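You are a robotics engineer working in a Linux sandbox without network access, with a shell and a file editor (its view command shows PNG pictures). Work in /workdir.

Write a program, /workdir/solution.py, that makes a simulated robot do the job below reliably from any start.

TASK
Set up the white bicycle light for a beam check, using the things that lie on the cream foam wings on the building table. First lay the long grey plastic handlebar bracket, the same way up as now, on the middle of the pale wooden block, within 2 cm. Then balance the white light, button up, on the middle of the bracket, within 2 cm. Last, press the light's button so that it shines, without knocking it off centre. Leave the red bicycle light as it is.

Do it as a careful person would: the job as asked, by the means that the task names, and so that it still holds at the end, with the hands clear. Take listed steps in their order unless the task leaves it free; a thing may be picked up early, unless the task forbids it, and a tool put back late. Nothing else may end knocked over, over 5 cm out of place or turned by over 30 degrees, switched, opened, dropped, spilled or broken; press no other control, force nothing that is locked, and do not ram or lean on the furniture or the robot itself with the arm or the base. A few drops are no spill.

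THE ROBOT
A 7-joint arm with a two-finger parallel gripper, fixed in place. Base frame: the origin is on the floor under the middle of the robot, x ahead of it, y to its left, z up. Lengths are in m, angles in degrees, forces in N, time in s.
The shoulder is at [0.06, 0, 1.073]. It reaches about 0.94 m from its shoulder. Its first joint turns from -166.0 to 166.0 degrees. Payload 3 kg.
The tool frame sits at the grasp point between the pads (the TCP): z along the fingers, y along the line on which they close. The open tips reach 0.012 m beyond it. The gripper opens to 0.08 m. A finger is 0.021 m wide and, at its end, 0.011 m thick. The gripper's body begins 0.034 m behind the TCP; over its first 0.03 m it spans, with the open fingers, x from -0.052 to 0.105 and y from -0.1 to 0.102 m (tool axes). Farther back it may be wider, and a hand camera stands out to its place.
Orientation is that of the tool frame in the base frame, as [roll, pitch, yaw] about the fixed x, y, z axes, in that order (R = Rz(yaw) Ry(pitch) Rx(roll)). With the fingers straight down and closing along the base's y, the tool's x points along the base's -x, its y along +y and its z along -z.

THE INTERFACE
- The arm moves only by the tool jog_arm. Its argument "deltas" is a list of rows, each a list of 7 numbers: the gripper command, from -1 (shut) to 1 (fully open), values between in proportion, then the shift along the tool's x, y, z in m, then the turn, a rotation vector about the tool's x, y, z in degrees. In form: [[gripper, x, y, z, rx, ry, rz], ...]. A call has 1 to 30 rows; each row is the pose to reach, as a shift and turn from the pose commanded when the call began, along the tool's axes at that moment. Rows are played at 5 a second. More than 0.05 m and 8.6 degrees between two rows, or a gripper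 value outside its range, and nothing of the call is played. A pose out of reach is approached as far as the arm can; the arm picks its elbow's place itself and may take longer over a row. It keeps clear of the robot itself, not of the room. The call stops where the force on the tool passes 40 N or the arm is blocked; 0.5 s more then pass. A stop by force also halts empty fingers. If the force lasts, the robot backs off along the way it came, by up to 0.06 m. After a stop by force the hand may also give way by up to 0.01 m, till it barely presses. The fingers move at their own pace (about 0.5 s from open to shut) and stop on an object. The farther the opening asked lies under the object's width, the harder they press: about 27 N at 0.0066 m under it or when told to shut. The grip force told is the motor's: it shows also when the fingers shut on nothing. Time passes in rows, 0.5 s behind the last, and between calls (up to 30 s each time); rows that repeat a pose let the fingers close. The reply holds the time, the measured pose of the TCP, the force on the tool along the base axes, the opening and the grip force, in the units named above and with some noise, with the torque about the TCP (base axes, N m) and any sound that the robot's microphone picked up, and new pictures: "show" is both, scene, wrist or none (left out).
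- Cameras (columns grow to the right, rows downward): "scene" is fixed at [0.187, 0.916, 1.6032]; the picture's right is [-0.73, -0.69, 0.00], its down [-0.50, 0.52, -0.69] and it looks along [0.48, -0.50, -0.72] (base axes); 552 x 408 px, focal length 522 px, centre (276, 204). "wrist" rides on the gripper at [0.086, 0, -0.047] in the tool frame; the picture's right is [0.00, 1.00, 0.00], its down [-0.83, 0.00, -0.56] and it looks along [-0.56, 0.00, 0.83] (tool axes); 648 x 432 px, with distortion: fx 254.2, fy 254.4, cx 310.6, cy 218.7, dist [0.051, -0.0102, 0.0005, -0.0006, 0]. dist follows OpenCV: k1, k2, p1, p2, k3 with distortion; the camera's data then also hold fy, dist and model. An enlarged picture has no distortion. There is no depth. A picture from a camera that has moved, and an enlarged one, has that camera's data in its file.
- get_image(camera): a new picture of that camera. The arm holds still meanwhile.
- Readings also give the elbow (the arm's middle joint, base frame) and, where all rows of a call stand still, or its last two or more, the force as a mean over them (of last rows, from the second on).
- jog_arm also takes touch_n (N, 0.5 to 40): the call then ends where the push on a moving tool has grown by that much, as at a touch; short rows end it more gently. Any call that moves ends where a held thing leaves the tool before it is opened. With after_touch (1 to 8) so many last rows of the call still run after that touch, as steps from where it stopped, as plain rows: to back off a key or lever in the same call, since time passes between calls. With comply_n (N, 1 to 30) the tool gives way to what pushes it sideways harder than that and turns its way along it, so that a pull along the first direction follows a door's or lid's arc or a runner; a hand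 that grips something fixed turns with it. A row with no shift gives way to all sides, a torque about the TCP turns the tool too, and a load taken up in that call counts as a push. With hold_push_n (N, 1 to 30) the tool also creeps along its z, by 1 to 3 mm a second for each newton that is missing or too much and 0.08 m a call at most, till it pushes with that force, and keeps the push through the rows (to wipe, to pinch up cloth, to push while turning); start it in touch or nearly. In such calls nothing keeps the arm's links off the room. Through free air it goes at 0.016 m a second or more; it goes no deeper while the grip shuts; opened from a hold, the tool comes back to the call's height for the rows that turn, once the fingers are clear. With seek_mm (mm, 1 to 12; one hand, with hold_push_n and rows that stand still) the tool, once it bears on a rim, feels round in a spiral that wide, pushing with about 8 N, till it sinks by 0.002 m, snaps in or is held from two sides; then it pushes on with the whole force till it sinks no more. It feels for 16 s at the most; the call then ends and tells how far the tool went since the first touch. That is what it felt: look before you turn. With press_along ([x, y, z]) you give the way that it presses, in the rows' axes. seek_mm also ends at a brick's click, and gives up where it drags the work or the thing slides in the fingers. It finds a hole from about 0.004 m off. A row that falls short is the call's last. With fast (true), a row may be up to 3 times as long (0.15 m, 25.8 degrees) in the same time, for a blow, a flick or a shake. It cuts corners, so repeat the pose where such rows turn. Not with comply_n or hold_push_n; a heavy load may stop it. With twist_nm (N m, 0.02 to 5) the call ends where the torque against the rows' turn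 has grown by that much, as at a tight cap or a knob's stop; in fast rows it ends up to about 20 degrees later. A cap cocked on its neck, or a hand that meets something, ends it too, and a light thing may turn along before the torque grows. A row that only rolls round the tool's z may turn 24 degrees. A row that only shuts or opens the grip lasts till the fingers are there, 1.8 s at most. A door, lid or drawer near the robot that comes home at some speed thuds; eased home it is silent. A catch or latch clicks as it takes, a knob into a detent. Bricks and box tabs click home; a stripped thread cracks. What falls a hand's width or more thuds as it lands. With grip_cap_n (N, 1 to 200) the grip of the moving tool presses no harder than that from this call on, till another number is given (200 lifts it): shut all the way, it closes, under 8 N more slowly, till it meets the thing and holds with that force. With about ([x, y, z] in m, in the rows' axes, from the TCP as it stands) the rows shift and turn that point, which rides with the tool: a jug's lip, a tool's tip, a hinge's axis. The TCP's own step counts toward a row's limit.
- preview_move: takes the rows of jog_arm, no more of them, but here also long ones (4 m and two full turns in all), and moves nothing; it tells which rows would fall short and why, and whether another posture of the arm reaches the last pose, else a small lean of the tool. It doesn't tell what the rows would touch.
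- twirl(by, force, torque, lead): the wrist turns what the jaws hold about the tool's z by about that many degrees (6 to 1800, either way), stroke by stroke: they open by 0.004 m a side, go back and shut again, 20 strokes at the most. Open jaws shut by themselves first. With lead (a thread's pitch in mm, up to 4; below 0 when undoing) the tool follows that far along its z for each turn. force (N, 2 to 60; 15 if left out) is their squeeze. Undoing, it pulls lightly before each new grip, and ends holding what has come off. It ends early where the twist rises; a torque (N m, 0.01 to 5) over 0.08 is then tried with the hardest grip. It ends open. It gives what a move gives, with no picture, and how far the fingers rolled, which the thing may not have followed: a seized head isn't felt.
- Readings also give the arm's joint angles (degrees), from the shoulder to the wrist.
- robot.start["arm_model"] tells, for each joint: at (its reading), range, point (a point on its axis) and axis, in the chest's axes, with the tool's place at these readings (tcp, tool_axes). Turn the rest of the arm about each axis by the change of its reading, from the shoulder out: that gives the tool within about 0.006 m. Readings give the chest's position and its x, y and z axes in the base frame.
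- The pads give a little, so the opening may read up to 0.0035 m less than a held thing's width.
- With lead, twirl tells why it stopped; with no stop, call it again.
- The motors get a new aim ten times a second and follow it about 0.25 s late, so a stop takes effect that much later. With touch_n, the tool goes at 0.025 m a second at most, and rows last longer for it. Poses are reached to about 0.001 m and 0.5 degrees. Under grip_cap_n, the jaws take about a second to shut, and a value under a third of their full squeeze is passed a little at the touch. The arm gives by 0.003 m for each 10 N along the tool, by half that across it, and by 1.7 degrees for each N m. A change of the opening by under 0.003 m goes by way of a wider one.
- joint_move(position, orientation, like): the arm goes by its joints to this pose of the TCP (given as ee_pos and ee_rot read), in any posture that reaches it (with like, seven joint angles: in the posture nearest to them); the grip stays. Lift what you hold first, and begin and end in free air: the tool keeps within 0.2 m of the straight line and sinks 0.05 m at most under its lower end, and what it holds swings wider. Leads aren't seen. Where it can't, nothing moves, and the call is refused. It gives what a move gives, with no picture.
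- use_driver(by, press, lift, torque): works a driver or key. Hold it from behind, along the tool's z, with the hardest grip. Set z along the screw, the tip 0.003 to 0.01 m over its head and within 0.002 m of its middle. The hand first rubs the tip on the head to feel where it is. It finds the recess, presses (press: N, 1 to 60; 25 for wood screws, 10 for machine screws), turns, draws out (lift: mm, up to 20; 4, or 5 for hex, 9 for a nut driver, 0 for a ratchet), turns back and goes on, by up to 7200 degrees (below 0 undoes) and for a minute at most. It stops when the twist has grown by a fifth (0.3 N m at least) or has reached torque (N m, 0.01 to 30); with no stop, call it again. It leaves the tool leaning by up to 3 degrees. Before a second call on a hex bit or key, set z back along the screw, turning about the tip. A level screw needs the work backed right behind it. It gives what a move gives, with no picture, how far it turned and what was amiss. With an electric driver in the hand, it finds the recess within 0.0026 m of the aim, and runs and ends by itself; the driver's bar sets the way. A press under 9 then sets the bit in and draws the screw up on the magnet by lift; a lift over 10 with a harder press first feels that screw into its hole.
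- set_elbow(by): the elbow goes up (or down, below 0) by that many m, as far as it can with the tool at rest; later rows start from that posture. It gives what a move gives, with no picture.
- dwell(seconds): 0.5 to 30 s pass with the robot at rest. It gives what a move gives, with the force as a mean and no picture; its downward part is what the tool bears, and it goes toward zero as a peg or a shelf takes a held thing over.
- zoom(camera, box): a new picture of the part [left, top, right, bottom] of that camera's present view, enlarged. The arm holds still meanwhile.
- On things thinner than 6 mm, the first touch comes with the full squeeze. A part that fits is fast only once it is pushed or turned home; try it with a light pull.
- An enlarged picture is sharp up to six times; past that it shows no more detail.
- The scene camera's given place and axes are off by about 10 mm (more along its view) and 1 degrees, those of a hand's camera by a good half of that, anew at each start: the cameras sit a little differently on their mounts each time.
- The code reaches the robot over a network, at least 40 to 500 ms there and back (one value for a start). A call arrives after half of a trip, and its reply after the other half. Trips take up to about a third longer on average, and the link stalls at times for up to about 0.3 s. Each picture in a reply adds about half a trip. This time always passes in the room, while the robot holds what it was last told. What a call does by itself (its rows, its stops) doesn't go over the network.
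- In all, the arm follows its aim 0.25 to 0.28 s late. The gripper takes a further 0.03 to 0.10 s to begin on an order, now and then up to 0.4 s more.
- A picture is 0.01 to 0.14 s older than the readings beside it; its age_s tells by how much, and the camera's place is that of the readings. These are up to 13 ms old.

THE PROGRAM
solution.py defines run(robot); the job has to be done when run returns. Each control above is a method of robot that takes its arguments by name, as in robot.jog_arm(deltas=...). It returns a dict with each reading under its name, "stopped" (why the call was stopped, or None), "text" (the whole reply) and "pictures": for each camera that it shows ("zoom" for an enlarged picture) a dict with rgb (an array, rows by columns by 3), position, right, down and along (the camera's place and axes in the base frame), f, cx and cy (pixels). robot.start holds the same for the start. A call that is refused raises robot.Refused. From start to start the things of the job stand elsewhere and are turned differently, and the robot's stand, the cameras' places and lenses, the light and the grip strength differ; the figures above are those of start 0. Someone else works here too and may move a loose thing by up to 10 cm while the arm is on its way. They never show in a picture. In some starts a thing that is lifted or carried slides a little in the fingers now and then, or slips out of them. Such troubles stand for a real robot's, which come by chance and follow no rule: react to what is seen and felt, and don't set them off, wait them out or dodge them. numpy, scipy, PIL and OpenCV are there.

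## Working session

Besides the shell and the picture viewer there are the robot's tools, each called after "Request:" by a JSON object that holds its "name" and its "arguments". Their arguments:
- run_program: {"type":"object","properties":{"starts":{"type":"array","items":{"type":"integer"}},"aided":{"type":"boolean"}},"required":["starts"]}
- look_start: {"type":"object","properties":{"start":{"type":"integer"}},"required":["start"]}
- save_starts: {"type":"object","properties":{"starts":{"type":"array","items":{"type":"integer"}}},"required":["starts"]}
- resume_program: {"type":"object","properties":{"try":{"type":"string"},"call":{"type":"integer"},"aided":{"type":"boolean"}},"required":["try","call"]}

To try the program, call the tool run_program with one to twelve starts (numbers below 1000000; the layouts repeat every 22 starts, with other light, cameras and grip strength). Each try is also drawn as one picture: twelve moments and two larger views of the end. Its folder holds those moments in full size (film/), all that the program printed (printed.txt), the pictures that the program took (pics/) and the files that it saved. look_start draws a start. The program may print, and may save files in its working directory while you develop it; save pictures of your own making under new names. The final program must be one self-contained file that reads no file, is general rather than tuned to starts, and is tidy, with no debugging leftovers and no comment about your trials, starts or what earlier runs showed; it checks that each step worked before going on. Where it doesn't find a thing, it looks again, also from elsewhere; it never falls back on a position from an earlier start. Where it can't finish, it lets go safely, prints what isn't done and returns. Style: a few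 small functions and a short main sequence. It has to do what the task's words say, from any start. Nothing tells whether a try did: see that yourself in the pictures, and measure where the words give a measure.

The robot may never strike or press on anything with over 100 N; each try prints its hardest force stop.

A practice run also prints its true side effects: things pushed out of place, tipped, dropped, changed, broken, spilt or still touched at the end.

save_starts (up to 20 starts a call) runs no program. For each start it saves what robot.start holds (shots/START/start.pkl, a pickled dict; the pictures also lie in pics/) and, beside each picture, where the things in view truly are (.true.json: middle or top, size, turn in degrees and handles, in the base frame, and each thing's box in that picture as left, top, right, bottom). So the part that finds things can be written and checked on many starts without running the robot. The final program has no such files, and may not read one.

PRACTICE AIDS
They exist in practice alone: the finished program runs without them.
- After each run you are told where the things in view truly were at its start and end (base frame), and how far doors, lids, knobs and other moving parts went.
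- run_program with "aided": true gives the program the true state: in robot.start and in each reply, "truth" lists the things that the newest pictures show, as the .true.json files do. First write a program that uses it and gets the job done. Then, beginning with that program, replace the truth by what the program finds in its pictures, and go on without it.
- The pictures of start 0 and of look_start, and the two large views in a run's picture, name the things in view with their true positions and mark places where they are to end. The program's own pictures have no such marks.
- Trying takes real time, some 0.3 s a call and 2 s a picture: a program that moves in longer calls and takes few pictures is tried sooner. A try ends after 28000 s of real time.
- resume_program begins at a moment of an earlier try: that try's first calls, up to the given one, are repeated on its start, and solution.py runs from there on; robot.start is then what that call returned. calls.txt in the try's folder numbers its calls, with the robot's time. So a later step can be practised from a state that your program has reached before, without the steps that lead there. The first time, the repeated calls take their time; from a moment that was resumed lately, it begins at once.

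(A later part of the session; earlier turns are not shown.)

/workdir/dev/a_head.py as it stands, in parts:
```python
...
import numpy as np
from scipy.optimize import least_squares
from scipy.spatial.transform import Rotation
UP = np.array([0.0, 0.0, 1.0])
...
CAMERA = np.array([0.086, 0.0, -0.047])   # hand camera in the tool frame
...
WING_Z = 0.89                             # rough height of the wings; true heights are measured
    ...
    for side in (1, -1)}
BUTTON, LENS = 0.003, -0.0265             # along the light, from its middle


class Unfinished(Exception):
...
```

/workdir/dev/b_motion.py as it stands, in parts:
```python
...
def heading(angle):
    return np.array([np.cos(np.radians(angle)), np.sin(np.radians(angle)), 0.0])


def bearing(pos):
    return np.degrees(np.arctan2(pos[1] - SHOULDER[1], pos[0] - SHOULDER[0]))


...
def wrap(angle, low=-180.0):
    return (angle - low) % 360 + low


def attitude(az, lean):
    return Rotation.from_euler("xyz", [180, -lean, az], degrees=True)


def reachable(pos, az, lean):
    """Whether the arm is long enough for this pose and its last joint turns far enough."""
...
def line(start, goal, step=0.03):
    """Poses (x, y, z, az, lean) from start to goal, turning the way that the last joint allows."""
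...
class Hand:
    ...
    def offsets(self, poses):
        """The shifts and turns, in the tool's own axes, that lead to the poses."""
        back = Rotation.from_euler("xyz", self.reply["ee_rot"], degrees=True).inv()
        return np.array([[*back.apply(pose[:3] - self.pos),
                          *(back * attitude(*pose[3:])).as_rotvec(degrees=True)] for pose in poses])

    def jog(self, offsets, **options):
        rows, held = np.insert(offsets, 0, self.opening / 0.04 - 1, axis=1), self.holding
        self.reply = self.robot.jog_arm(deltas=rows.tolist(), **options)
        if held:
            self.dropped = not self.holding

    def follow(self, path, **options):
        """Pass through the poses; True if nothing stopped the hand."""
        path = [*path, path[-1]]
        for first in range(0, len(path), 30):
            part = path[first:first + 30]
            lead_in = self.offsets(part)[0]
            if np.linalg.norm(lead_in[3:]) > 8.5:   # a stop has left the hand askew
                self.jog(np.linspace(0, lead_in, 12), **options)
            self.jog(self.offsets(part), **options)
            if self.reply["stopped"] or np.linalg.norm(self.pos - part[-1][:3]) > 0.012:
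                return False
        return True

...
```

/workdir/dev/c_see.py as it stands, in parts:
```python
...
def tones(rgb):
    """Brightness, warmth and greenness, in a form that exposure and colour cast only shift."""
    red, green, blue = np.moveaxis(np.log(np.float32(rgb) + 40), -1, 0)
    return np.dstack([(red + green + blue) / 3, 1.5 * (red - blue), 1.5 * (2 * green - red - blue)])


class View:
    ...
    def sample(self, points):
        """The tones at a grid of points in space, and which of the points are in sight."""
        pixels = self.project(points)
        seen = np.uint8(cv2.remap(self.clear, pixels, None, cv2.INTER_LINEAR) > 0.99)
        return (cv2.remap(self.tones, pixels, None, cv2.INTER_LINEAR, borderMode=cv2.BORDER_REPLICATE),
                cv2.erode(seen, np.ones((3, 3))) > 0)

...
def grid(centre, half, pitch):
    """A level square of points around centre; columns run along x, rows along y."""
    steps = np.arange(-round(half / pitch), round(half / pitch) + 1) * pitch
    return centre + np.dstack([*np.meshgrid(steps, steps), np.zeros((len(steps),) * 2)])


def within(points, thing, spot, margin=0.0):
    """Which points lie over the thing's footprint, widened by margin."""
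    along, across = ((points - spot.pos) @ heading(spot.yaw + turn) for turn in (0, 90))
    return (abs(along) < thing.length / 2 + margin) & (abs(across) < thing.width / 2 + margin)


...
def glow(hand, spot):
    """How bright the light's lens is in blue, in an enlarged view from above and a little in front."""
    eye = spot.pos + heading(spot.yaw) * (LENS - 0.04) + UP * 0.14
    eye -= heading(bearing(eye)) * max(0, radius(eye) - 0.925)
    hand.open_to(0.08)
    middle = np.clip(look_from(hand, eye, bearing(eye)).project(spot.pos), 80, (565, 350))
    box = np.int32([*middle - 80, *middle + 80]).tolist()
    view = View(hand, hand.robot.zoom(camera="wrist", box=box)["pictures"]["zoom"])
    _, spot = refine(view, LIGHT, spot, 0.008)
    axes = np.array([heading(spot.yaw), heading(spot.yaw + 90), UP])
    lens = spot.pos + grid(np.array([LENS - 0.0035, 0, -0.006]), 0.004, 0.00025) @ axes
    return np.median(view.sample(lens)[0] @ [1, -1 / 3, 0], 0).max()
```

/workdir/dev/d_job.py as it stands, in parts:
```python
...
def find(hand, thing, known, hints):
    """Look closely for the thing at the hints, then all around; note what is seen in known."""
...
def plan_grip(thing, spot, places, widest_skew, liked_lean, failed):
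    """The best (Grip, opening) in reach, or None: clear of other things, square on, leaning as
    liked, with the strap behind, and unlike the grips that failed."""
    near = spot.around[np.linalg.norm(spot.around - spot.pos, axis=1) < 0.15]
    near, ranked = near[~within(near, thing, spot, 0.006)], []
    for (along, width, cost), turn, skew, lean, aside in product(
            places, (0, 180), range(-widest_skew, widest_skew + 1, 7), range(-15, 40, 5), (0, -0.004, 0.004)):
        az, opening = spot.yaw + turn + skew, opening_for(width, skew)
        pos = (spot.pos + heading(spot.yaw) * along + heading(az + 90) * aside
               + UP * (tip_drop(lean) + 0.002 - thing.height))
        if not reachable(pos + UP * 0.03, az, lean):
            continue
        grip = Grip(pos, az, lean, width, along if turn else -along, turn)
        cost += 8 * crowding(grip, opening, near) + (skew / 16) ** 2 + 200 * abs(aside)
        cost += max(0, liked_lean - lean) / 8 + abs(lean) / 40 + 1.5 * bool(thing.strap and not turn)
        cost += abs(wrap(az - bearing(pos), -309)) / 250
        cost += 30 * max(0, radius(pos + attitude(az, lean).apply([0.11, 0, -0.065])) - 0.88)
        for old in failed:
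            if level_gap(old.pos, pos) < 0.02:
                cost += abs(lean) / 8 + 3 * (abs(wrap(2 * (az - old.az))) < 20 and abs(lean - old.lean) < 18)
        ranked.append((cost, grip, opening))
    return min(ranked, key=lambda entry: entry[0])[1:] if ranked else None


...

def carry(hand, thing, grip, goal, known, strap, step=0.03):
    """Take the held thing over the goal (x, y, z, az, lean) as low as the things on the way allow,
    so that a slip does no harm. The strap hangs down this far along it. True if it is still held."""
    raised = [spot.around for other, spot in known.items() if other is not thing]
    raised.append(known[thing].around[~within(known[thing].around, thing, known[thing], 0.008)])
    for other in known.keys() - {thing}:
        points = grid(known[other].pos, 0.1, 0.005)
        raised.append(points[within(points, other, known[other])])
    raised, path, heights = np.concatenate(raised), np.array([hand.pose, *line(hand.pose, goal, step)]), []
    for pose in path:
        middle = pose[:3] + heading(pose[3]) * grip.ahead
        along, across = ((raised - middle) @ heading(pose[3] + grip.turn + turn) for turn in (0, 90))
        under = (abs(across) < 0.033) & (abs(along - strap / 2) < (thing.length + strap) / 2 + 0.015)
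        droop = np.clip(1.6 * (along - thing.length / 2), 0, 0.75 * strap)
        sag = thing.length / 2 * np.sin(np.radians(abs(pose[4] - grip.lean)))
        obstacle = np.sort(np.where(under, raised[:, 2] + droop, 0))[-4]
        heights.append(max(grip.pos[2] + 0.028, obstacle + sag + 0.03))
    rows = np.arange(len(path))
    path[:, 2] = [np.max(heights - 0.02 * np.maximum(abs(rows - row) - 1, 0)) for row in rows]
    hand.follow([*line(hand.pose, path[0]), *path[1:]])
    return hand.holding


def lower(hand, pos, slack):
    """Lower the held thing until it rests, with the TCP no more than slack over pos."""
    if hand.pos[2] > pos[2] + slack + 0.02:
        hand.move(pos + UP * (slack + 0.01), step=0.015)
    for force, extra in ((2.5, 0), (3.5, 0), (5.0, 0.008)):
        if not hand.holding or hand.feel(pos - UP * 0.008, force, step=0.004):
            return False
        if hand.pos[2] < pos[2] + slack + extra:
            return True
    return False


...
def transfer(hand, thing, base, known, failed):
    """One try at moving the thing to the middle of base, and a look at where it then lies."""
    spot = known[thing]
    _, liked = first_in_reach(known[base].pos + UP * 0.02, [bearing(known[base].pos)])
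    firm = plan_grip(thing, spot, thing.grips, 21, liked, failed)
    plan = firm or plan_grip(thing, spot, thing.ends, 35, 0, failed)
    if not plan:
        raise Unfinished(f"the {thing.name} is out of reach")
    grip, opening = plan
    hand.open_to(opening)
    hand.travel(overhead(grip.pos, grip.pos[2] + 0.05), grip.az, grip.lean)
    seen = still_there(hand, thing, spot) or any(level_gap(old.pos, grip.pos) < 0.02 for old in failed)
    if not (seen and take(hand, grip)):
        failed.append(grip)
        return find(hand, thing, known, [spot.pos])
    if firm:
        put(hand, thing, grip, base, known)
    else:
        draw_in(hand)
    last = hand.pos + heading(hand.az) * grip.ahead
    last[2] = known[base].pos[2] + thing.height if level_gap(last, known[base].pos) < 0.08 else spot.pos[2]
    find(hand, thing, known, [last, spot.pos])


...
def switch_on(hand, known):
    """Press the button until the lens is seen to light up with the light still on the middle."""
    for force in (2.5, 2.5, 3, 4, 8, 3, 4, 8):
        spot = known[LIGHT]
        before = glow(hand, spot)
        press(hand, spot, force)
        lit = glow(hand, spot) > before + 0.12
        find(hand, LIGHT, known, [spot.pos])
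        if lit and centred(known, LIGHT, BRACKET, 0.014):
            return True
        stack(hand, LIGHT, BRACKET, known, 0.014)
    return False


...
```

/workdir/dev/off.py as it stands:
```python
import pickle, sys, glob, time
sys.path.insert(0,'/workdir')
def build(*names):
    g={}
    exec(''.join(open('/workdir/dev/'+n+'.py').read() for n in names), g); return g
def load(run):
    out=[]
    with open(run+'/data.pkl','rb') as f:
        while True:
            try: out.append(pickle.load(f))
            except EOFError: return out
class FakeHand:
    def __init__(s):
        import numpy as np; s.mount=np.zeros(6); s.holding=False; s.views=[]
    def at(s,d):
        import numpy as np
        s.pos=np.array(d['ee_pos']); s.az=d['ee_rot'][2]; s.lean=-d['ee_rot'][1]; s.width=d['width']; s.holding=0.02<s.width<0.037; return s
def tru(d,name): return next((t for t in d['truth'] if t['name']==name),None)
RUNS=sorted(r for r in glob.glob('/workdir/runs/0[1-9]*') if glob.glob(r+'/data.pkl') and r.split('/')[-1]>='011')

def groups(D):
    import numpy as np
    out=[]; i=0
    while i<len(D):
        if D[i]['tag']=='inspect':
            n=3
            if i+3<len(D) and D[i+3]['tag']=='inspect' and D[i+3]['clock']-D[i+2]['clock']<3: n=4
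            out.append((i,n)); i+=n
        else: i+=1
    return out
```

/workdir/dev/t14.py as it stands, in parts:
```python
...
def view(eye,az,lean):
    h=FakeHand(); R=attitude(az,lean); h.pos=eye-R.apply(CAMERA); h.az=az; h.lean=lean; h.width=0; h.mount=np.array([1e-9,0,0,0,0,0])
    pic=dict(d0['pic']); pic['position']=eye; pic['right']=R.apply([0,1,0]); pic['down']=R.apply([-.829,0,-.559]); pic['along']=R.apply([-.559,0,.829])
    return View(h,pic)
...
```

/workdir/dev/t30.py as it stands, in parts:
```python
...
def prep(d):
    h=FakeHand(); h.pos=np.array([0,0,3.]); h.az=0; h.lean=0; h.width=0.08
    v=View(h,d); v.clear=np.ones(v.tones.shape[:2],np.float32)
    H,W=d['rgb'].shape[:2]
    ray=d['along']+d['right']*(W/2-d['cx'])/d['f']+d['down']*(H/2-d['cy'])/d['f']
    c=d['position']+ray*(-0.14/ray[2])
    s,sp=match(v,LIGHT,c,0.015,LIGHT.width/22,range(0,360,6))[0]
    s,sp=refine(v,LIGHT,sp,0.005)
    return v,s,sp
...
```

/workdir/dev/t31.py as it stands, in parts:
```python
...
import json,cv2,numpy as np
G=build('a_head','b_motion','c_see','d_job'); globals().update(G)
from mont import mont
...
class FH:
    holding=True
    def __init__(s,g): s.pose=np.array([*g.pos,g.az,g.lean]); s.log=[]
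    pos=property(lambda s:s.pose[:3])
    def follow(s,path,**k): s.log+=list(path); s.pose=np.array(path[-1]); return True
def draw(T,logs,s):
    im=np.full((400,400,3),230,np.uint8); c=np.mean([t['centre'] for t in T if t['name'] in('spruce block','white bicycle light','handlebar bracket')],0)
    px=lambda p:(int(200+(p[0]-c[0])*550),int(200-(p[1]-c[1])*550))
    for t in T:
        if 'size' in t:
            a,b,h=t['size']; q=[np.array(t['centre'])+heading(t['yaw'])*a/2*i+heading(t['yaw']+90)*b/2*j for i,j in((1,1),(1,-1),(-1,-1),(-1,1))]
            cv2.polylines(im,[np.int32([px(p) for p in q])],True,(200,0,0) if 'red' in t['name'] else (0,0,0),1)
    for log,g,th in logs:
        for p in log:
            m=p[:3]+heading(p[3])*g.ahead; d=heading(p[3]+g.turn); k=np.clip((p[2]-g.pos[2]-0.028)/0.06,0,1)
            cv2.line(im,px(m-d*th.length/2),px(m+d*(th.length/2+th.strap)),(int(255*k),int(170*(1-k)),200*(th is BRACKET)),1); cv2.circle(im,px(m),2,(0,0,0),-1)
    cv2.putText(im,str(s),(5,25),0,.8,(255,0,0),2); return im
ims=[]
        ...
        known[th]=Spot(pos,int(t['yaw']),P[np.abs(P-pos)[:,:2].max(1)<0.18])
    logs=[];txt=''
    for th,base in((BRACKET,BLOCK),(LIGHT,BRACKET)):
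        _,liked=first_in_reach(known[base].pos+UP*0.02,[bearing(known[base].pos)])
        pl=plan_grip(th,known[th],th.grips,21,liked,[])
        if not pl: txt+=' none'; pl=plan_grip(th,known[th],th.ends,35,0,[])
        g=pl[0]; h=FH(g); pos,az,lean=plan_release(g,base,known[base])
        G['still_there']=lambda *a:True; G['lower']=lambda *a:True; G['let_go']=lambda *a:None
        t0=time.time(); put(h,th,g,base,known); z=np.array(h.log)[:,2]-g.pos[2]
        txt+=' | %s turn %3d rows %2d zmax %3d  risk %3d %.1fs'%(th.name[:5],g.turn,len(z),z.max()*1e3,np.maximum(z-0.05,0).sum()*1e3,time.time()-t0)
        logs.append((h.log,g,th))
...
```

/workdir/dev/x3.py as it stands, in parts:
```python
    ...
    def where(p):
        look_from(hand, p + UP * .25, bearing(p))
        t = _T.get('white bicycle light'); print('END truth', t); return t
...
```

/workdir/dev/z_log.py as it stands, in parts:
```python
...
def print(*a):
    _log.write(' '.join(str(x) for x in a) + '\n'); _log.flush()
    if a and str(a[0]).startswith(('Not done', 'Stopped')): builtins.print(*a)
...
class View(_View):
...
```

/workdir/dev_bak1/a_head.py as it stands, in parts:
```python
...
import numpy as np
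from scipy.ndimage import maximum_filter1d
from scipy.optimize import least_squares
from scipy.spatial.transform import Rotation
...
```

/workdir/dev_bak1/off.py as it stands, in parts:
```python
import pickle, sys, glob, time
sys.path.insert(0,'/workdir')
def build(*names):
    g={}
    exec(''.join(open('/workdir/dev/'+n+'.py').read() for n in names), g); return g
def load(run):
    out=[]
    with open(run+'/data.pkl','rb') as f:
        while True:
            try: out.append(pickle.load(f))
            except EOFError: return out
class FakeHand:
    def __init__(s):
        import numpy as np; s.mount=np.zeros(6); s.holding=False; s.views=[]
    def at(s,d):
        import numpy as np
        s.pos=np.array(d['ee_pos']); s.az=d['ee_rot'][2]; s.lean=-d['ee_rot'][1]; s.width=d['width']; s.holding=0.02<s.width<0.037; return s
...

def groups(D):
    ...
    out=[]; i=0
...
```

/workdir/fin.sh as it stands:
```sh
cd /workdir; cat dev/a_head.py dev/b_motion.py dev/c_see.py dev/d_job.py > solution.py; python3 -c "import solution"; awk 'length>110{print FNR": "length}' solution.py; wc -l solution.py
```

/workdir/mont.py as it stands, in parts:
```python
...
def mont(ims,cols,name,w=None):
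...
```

View /workdir/v/a.png

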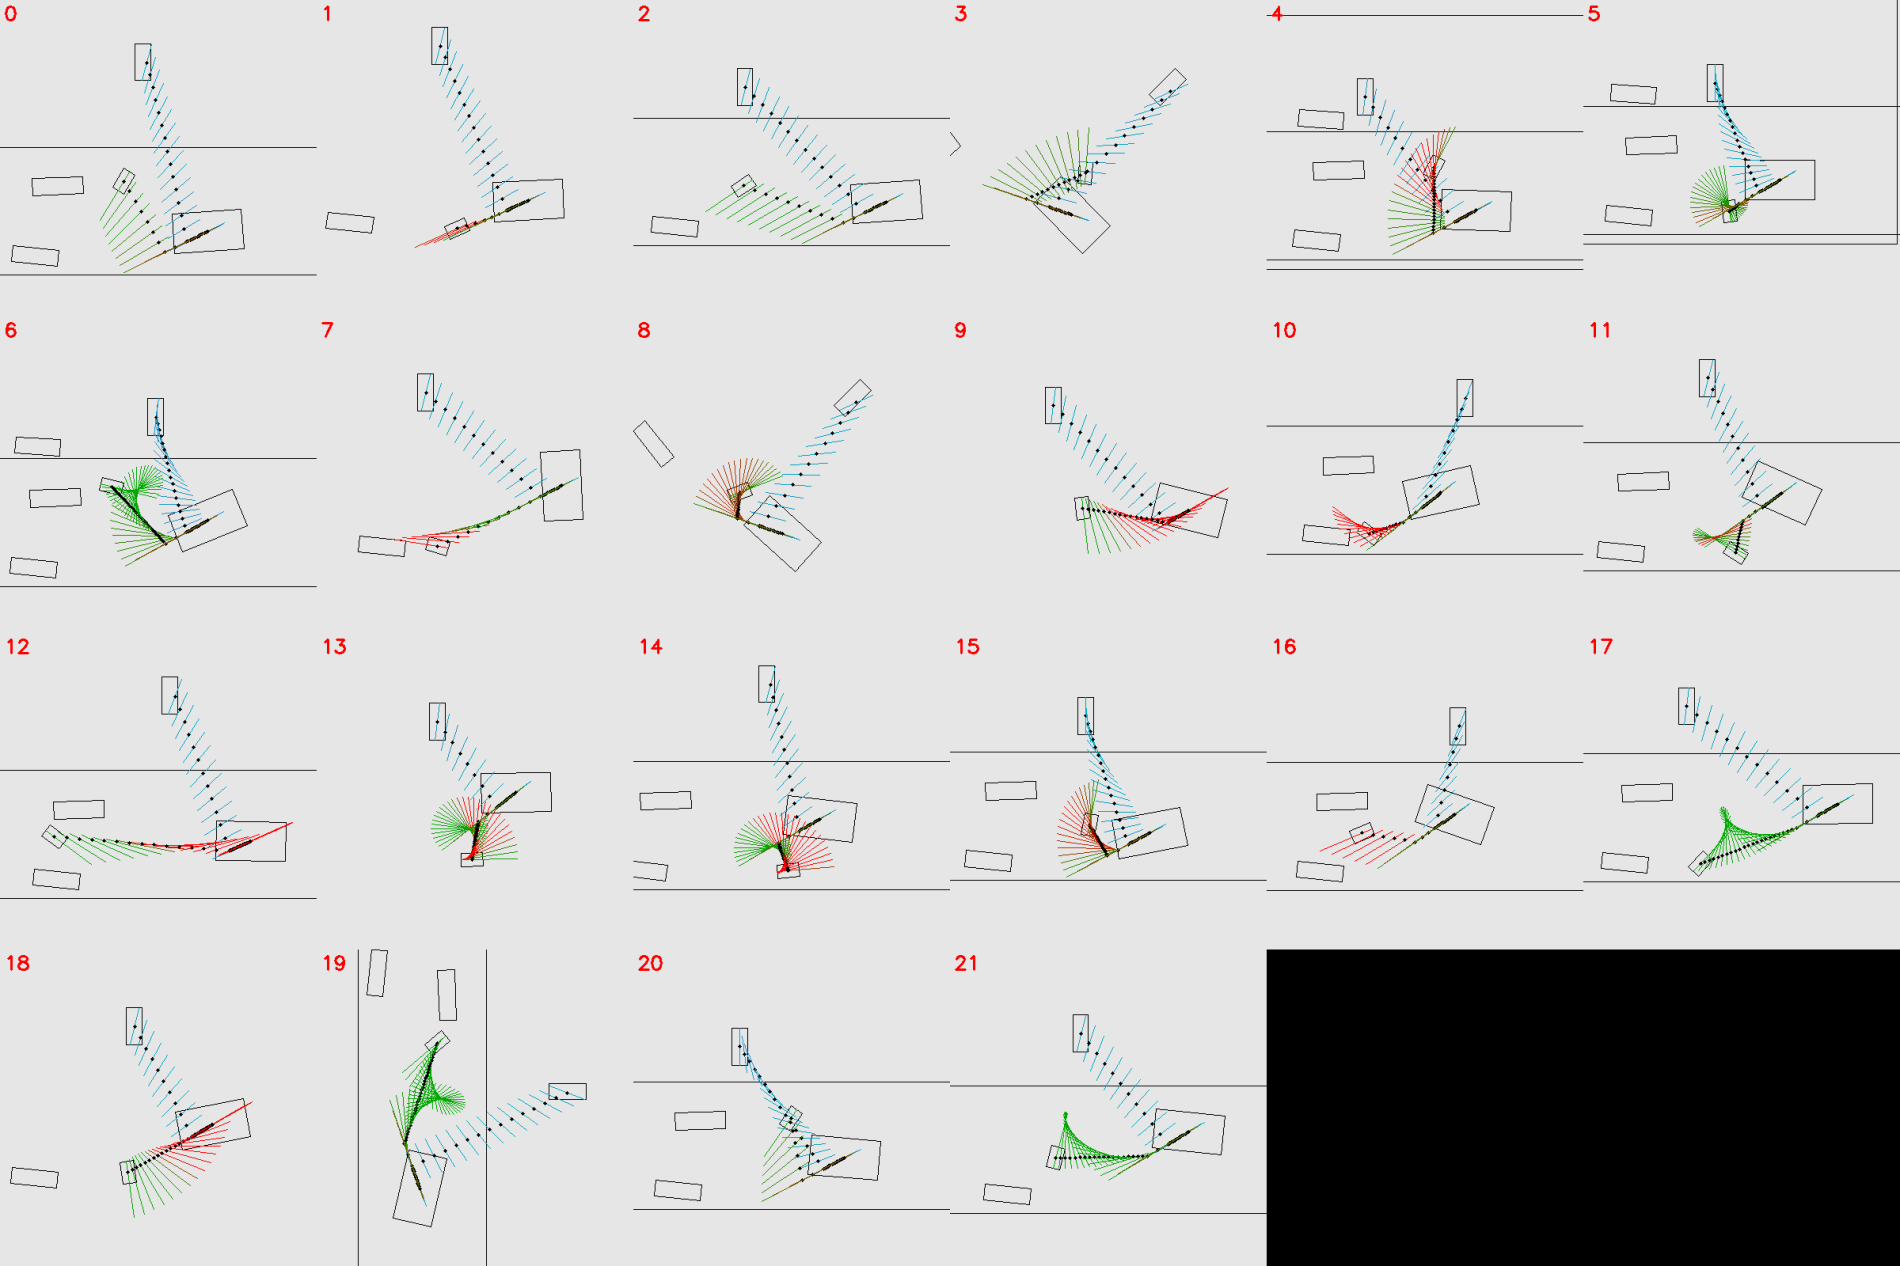

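```bash
cd /workdir && cat > dev/seq.py <<'E'
import sys,glob,json,re
for r in sorted((x for a in sys.argv[1:] for x in glob.glob('/workdir/runs/'+a+'*')), key=lambda r:(r.split('_start')[0],int(r.split('start')[1]))):
    C=[l.split() for l in open(r+'/calls.txt')]; s=''.join({'jog_arm':'j','joint_move':'M','get_image':'p','zoom':'Z'}.get(c[3],'?') for c in C)
    s=re.sub(r'^j(j?Mjp){7}','SURVEY ',s); s=re.sub(r'j?Mjj?p(jp){2,3}',' I ',s); s=re.sub(r'jj?Mjj?pZjj?Mjjjj?Mjj?pZ',' PRESS ',s)
    print(r.split('/')[-1],len(C),re.sub(' +',' ',s))
E
python3 dev/seq.py 033 034 023; grep -B1 -A1 'left the too' runs/*/log.txt | grep carry | sed 's/  */ /g' | cut -c1-170 | grep -v -E '02[5-9]_|03[0-2]_'
```

```text
023_start42 127 SURVEY I I I jMjpjjjjpjjjjj I jMjpjjjjjpjjjjj I PRESS I j
023_start43 122 SURVEY I I I jMjpjjjjpjjjjj I jMjpjjjjjpjjjjj I PRESS I j
023_start44 226 SURVEY I I I jMjpjjjjjjjj I jMjpjjjjpjjjjj I jMjpjjjj I I jjMjp I I jjMjpjjjjjpjjjjj I PRESS I PRESS I j
023_start45 125 SURVEY I I I jMjpjjjjpjjjjj I jMjpjjjjjpjjjjj I PRESS I j
023_start46 123 SURVEY I I I jMjpjjjjpjjjjjjj I jMjpjjjjjpjjjjj I PRESS I j
023_start47 144 SURVEY I I I jMjpjjjjjjjj I jMjpjjjjpjjjjj I jMjpjjjjjpjjjjj I PRESS I j
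033_start66 146 SURVEY I I I jMjpjjjjjjjj I jMjpjjjjpjjjjj I jMjpjjjjjpjjjjj I PRESS I j
033_start67 177 SURVEY I I I jMjpjjjjpjjjjj I jMjpjjjjjpjjjjj I PRESS I jMjpjjjjjpjjjjjj I PRESS I j
033_start68 120 SURVEY I I I jMjpjjjjpjjjjj I jMjpjjjjjpjjjjj I PRESS I j
033_start69 171 SURVEY I I I jMjpjjjjjjjj I jMjpjjjj I I jMjpjjjjpjjjjjjj I jMjpjjjjjpjjjjj I PRESS I j
033_start70 142 SURVEY I I I jMjpjjjjpjjjjj I jMjpjjj I jjMjpjjjjjpjjjjj I PRESS I j
033_start71 146 SURVEY I I I jMjpjjjjpjjjjj I jMjp I I jMjpjjjjjpjjjjj I PRESS I j
033_start72 120 SURVEY I I I jMjpjjjjpjjjjj I jMjpjjjjjjpjjjjj I PRESS I j
033_start73 225 SURVEY I I I jMjp I I jMjpjjjjpjjjjj I jMjpjjj I I jjMjpjjj I I jjMjpMjpMjpMjpMjpMjpMjp I I jjMjpMjpMjpMjpMjpMjpMjp I I j
034_start73 163 SURVEY I I I jMjpjjjj I I jMjp I I jMjpjjjjpjjjjj I jMjpjjjjjpjjjjj I PRESS I j
runs/022_start19/log.txt:go 216.5 carry [ 0.416 -0.739 1.018] az -158 ln 25 e [ 49 172 -51] w 0.0 33.7 zmax 1.020 STOP the held thing left the too 
runs/023_start44/log.txt:go 216.5 carry [0.588 0.336 0.94 ] az 37 ln 0 e [-32 55 -8] w 0.0 14.9 zmax 0.940 STOP the held thing left the too 
runs/034_start73/log.txt:go 126.1 carry [0.752 0.439 0.943] az 56 ln 21 e [-153 141 -7] w 0.0 19.6 zmax 0.943 STOP the held thing left the too 
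```

```bash
cd /workdir && ls runs/033_start67/pics | grep png | tr '\n' ' ' | cut -c300-; ls runs/033_start70/pics | grep png | tr '\n' ' '| cut -c300-; ls runs/033_start69/pics | grep png | tr '\n' ' '| cut -c300-; sed -n '95,150p' runs/033_start67/calls.txt | awk '{printf "%s:%s:%s ", $1,$2,substr($4,1,3)}'
```

```text
rist.png 081_wrist.png 084_wrist.png 086_wrist.png 088_wrist.png 093_wrist.png 100_wrist.png 111_wrist.png 113_wrist.png 115_wrist.png 117_wrist.png 123_wrist.png 124_zoom.png 134_wrist.png 135_zoom.png 140_wrist.png 142_wrist.png 144_wrist.png 146_wrist.png 151_wrist.png 158_wrist.png 169_wrist.png 171_wrist.png 173_wrist.png 175_wrist.png 181_wrist.png 182_zoom.png 192_wrist.png 193_zoom.png 197_wrist.png 199_wrist.png 201_wrist.png 204_wrist.png 
rist.png 072_wrist.png 083_wrist.png 085_wrist.png 087_wrist.png 089_wrist.png 094_wrist.png 103_wrist.png 105_wrist.png 107_wrist.png 109_wrist.png 115_wrist.png 122_wrist.png 133_wrist.png 135_wrist.png 137_wrist.png 139_wrist.png 144_wrist.png 145_zoom.png 154_wrist.png 155_zoom.png 159_wrist.png 161_wrist.png 164_wrist.png 166_wrist.png 
rist.png 083_wrist.png 086_wrist.png 091_wrist.png 100_wrist.png 103_wrist.png 105_wrist.png 110_wrist.png 112_wrist.png 114_wrist.png 119_wrist.png 125_wrist.png 137_wrist.png 139_wrist.png 142_wrist.png 144_wrist.png 149_wrist.png 155_wrist.png 165_wrist.png 168_wrist.png 170_wrist.png 172_wrist.png 177_wrist.png 178_zoom.png 187_wrist.png 188_zoom.png 192_wrist.png 194_wrist.png 196_wrist.png 198_wrist.png 
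95:183.7:jog 96:183.9:get 97:185.7:jog 98:185.9:get 99:191.7:jog 100:193.3:joi 101:194.4:jog 102:196.1:jog 103:196.3:get 104:196.6:zoo 105:198.4:jog 106:200.6:joi 107:201.9:jog 108:207.2:jog 109:209.0:jog 110:211.2:joi 111:212.3:jog 112:213.9:jog 113:214.1:get 114:214.4:zoo 115:215.9:jog 116:217.2:joi 117:218.4:jog 118:218.6:get 119:220.2:jog 120:220.4:get 121:222.3:jog 122:222.5:get 123:224.3:jog 124:224.5:get 125:232.8:jog 126:235.1:joi 127:236.3:jog 128:236.5:get 129:239.1:jog 130:241.2:jog 131:242.7:jog 132:245.3:jog 133:247.4:jog 134:247.6:get 135:251.4:jog 136:252.6:jog 137:254.6:jog 138:255.9:jog 139:257.4:jog 140:258.9:jog 141:260.2:jog 142:262.5:joi 143:263.6:jog 144:263.8:get 145:265.2:jog 146:265.4:get 147:267.2:jog 148:267.4:get 149:269.2:jog 150:269.5:get 
```

```bash
cd /workdir && python3 - <<'E'
import cv2,sys
from mont import mont
ims=[]
for r,n in (('67','111'),('67','140'),('67','151'),('67','169'),('70','094'),('70','103'),('69','091'),('69','100')):
    i=cv2.imread(f'runs/033_start{r}/pics/{n}_wrist.png')[40:380,100:550,::-1].copy(); cv2.putText(i,r+'/'+n,(5,25),0,.8,(255,0,0),2); ims.append(i)
mont(ims,4,'v/a.png',1600)
E
```

```text
(no output)
```

View /workdir/v/a.png

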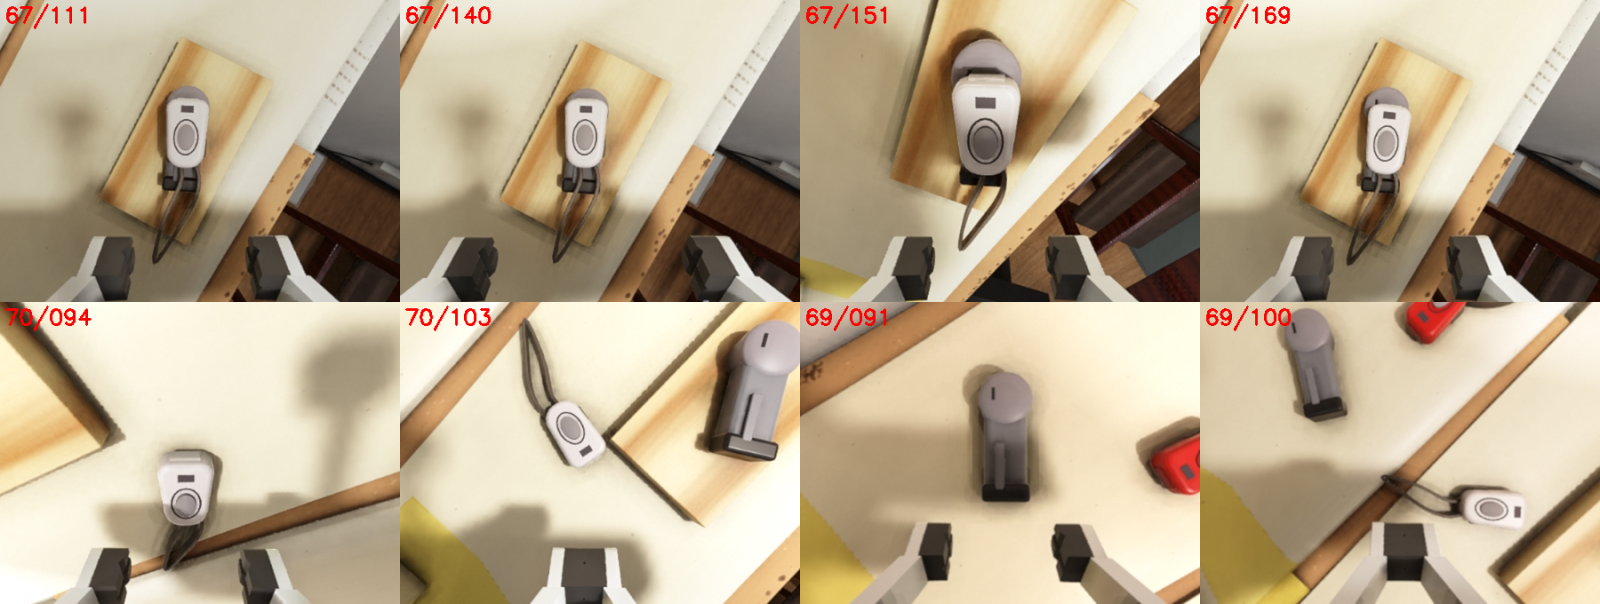

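```bash
cd /workdir && rm -rf dev_bak3 && cp -r dev dev_bak3 && cat > dev/t32.py <<'E'
from off import *
import json,cv2,numpy as np
G=build('a_head','b_motion','c_see'); globals().update(G)
from mont import mont
ims=[]
for r in sys.argv[1:]:
    r=glob.glob('/workdir/runs/'+r)[0]; V=[]
    for p in sorted(glob.glob(r+'/pics/*wrist.png'))[1:14]:
        d=json.load(open(p[:-3]+'json')); d={k:(np.array(v) if isinstance(v,list) else v) for k,v in d.items()}
        d['rgb']=np.ascontiguousarray(cv2.imread(p)[...,::-1])
        h=FakeHand(); lean=34+np.degrees(np.arctan2(-d['along']@np.array([*d['down'][:2],0])/np.hypot(*d['down'][:2]),-d['along'][2])); h.az=np.degrees(np.arctan2(-d['down'][1],-d['down'][0])); h.lean=lean
        h.pos=d['position']-attitude(h.az,h.lean).apply(CAMERA); h.width=0; V.append(View(h,d))
    c=V[7].eye*[1,1,0]+UP*WING_Z-heading(bearing(V[7].eye))*0.12
    P=grid(c,0.35,0.005); S=[v.sample(P) for v in V]
    B=np.array([np.where(s,t[...,0]-np.percentile(v.tones[...,0],90),np.nan) for (t,s),v in zip(S,V)])
    with np.errstate(all='ignore'): m=np.nan_to_num(np.nanmedian(B,0),nan=-2)
    g=np.uint8(np.clip(255+m*200,0,255)); im=np.dstack([g,g,g]); ok=cv2.blur(np.float32(m>-0.5),(17,17))>0.85
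    im[ok,0]//=2; im=cv2.resize(im[::-1],(300,300)); cv2.putText(im,r.split('start')[1],(5,25),0,.8,(255,0,0),2); ims.append(im)
mont(ims,5,'/workdir/v/a.png')
E
cd dev && python3 -W ignore t32.py 033_start66 033_start67 033_start68 033_start69 033_start70 033_start71 033_start72 033_start73 023_start42 023_start43 023_start44 023_start45 023_start46 023_start47 022_start19
```

```text
(no output)
```

View /workdir/v/a.png

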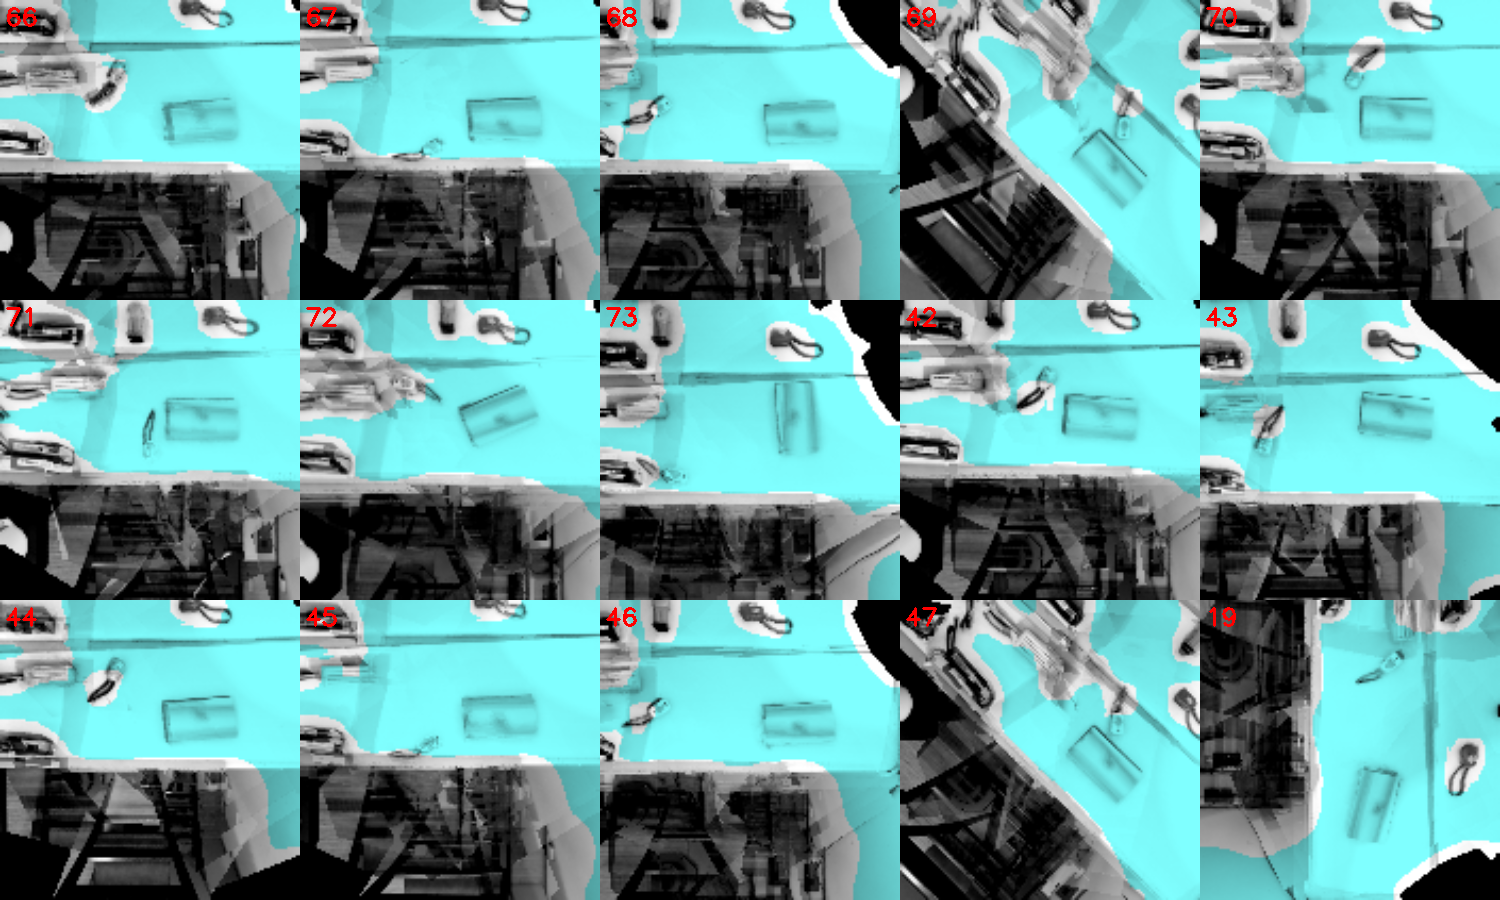

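```bash
cd /workdir && python3 - <<'E'
import re
p='dev/d_job.py'; s=open(p).read()
a=s.index('def carry('); b=s.index('def lower(')
s=s[:a]+'''def forget(thing, known):
    """Drop the raised points that belong to a thing, now that it is held."""
    for other, spot in known.items():
        known[other] = spot._replace(around=spot.around[~within(spot.around, thing, known[thing], 0.008)])


def low_route(stops, step, thing, grip, raised, strap):
    """Poses through the stops, just high enough for the held thing to pass over the raised points.
    Its strap hangs down this far along it, and has to clear the points that it comes nearer to."""
    def seen_from(pose):
        middle = pose[:3] + heading(pose[3]) * grip.ahead
        along, across = ((raised - middle) @ heading(pose[3] + grip.turn + turn) for turn in (0, 90))
        return along, across, np.hypot(along - np.clip(along, 0, thing.length / 2 + strap), across)

    path = np.array([stops[0], *chain(*(line(*leg, step) for leg in zip(stops, stops[1:])))])
    margin, heights = np.clip(seen_from(np.array([*grip.pos, grip.az]))[2] - 0.003, 0.004, 0.025), []
    for pose in path:
        along, across, gap = seen_from(pose)
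        under = (gap < margin) | ((abs(across) < 0.033) & (abs(along) < thing.length / 2 + 0.015))
        droop = np.clip(1.6 * (along - thing.length / 2), 0, 0.75 * strap) * (gap < margin)
        sag = thing.length / 2 * np.sin(np.radians(abs(pose[4] - grip.lean)))
        obstacle = np.sort(np.where(under, raised[:, 2] + droop, 0))[-4]
        heights.append(max(grip.pos[2] + 0.028, obstacle + sag + 0.03))
    rows = np.arange(len(path))
    path[:, 2] = [np.max(heights - 0.02 * np.maximum(abs(rows - row) - 1, 0)) for row in rows]
    return path


def hazard(hand, path):
    """How ill advised a route is: long, high, beside the dark floor or out of the arm's reach."""
    below = path[:, None, :3] * [1, 1, 0] + [heading(turn) * 0.05 + UP * WING_Z for turn in range(0, 360, 45)]
    images, seen = np.array([view.sample(below) for view in hand.views], object).T
    dark = sum(shown & (image[..., 0] < 4.9) for image, shown in zip(images, seen)) / (sum(seen) + 0.1)
    beyond = sum(not reachable(pose[:3], *pose[3:]) for pose in path)
    return np.sum((path[:, 2] - WING_Z) ** 2 * (1 + 6 * dark.mean(1))) + 0.02 * beyond


def carry(hand, thing, grip, goal, known, strap, step=0.03):
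    """Take the held thing low over the wings to the goal (x, y, z, az, lean), turning it where its
    strap has room; True if it is still held."""
    raised = [spot.around for spot in known.values()]
    for other in known.keys() - {thing}:
        top = grid(known[other].pos, 0.1, 0.005)
        raised.append(top[within(top, other, known[other])])
    places = grid(hand.pos, 0.12, 0.04).reshape(-1, 3) if strap else []
    halts = [[]] + [[[*pos, hand.az, hand.lean], [*pos, *goal[3:]]] for pos in places]
    routes = [low_route([hand.pose, *halt, goal], step, thing, grip, np.concatenate(raised), strap)
              for halt in halts]
    path = min(routes, key=lambda route: hazard(hand, route))
    hand.follow([*line(hand.pose, path[0]), *path[1:]])
    return hand.holding


'''+s[b:]
s=s.replace("1.5 * bool(thing.strap and not turn)","4 * bool(thing.strap and not turn)")
s=s.replace('''        return find(hand, thing, known, [spot.pos])
    if firm:''','''        return find(hand, thing, known, [spot.pos])
    forget(thing, known)
    if firm:''')
s=s.replace('''    images, seen = np.array([view.sample(below) for view in hand.views], object).T
''','''    images, seen = map(np.array, zip(*(view.sample(below) for view in hand.views)))
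''').replace('''    dark = sum(shown & (image[..., 0] < 4.9) for image, shown in zip(images, seen)) / (sum(seen) + 0.1)
''','''    dark = np.sum(seen & (images[..., 0] < 4.9), 0) / (seen.sum(0) + 0.1)
''')
s=s.replace('''        lit = glow(hand, spot) > before + 0.12
''','''        lit = np.max(glow(hand, spot) - maximum_filter1d(before, 13)) > 0.15
''')
open(p,'w').write(s)

p='dev/a_head.py'; s=open(p).read()
s=s.replace("from scipy.optimize","from scipy.ndimage import maximum_filter1d\nfrom scipy.optimize")
open(p,'w').write(s)

p='dev/b_motion.py'; s=open(p).read()
s=s.replace('''        rows, held = np.insert(offsets, 0, self.opening / 0.04 - 1, axis=1), self.holding
        self.reply = self.robot.jog_arm(deltas=rows.tolist(), **options)
        if held:
            self.dropped = not self.holding
''','''        rows = np.insert(offsets, 0, self.opening / 0.04 - 1, axis=1)
        self.reply = self.robot.jog_arm(deltas=rows.tolist(), **options)
''')
s=s.replace('''            part = path[first:first + 30]
''','''            part, held = path[first:first + 30], self.holding
''').replace('''            self.jog(self.offsets(part), **options)
            if self.reply''','''            self.jog(self.offsets(part), **options)
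            if held:
                self.dropped = not self.holding
            if self.reply''')
open(p,'w').write(s)

p='dev/c_see.py'; s=open(p).read()
s=s.replace('''    """How bright the light's lens is in blue, in an enlarged view from above and a little in front."""''',
'''    """The blue brightness along the light's lens, against that of the whole enlarged view from above
    and a little in front. What is much duller than the light's body all counts alike."""''')
s=s.replace('''    lens = spot.pos + grid(np.array([LENS - 0.0035, 0, -0.006]), 0.004, 0.00025) @ axes
    return np.median(view.sample(lens)[0] @ [1, -1 / 3, 0], 0).max()''',
'''    lens = spot.pos + grid(np.array([LENS, 0, -0.006]), 0.006, 0.00025)[8:-8] @ axes
    blue = np.median(view.sample(lens)[0] @ BLUE, 0)
    return np.maximum(blue, blue[-12:].mean() - 0.2)[:30] - np.median(view.tones @ BLUE)''')
open(p,'w').write(s)
p='dev/a_head.py'; s=open(p).read()
s=s.replace('''# along the light, from its middle
''','''# along the light, from its middle
BLUE = (1, -1 / 3, 0)                     # the mix of a picture's tones that stands for blue
''')
open(p,'w').write(s)

p='dev/t31.py'; s=open(p).read()
s=s.replace("        t0=time.time(); put","        forget(th,known); t0=time.time(); put")
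s=s.replace("    logs=[];txt=''","""    logs=[];txt=''
    b=np.array(next(t for t in T if t['name']=='handlebar bracket')['centre']); inward=heading({3:45,8:45,19:0}.get(s,90)); edge=b@inward-0.40
    class V:
        def sample(s,p): return np.where((p@inward>edge)[...,None],5.5,4.5)*np.ones(3),np.ones(p.shape[:2],bool)
    FH.views=[V()]""")
s=s.replace("    pos=property(lambda s:s.pose[:3])","    pos=property(lambda s:s.pose[:3]); az=property(lambda s:s.pose[3]); lean=property(lambda s:s.pose[4])")
s=s.replace("txt+=' | %s turn %3d rows","txt+=' | %s skew %3d ln %2d turn %3d rows").replace("(th.name[:5],g.turn,","(th.name[:5],wrap(g.az-known[th].yaw-g.turn),g.lean,g.turn,")
s=s.replace("    cv2.putText(im,str(s)","    e=c+inward*(edge-c@inward); d=np.array([inward[1],-inward[0],0]); cv2.line(im,px(e-d),px(e+d),(0,0,255),2)\n    cv2.putText(im,str(s)")
s=s.replace("        if 'size' in t:","        if 'size' in t and max(t['size'])<0.2:")
open(p,'w').write(s)
E
cd dev && python3 t31.py | cut -d'|' -f1,3
```

```text
0  none | white skew   0 ln  0 turn 180 rows 24 zmax  58  risk 127 0.7s
1  | white skew   0 ln  0 turn 180 rows 20 zmax  49  risk   0 0.5s
2  | white skew   0 ln 15 turn 180 rows 26 zmax  52  risk  33 0.6s
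3  none | white skew   0 ln  0 turn 180 rows 36 zmax  57  risk 112 0.8s
4  | white skew   0 ln  0 turn 180 rows 44 zmax  56  risk  97 1.1s
5  | white skew   0 ln  0 turn 180 rows 33 zmax  49  risk   0 0.9s
6  | white skew   0 ln  0 turn 180 rows 47 zmax  56  risk  97 1.3s
7  | white skew   7 ln 30 turn 180 rows 28 zmax 112  risk 236 0.3s
8  none | white skew   0 ln  0 turn 180 rows 42 zmax  51  risk  22 0.7s
9  | white skew   0 ln  0 turn   0 rows 47 zmax 112  risk 1493 1.2s
10  | white skew   0 ln  0 turn 180 rows 32 zmax  48  risk   0 0.4s
11  | white skew   0 ln  5 turn 180 rows 32 zmax  44  risk   0 0.4s
12  none | white skew   0 ln 15 turn   0 rows 35 zmax 111  risk 1537 1.4s
13  | white skew   0 ln  0 turn 180 rows 54 zmax  44  risk   0 0.7s
14  none | white skew   0 ln  0 turn 180 rows 55 zmax  87  risk 335 1.2s
15  | white skew   0 ln  0 turn 180 rows 35 zmax  52  risk  37 0.8s
16  | white skew   0 ln  0 turn 180 rows 24 zmax  50  risk   7 0.3s
17  | white skew   0 ln 30 turn 180 rows 39 zmax  41  risk   0 0.8s
18  | white skew  21 ln 20 turn 180 rows 59 zmax  44  risk   0 1.3s
19  | white skew   0 ln 25 turn 180 rows 60 zmax  51  risk  19 1.3s
20  | white skew   0 ln  0 turn 180 rows 22 zmax  56  risk  97 0.6s
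21  | white skew   0 ln 25 turn 180 rows 36 zmax  47  risk   0 0.9s
```

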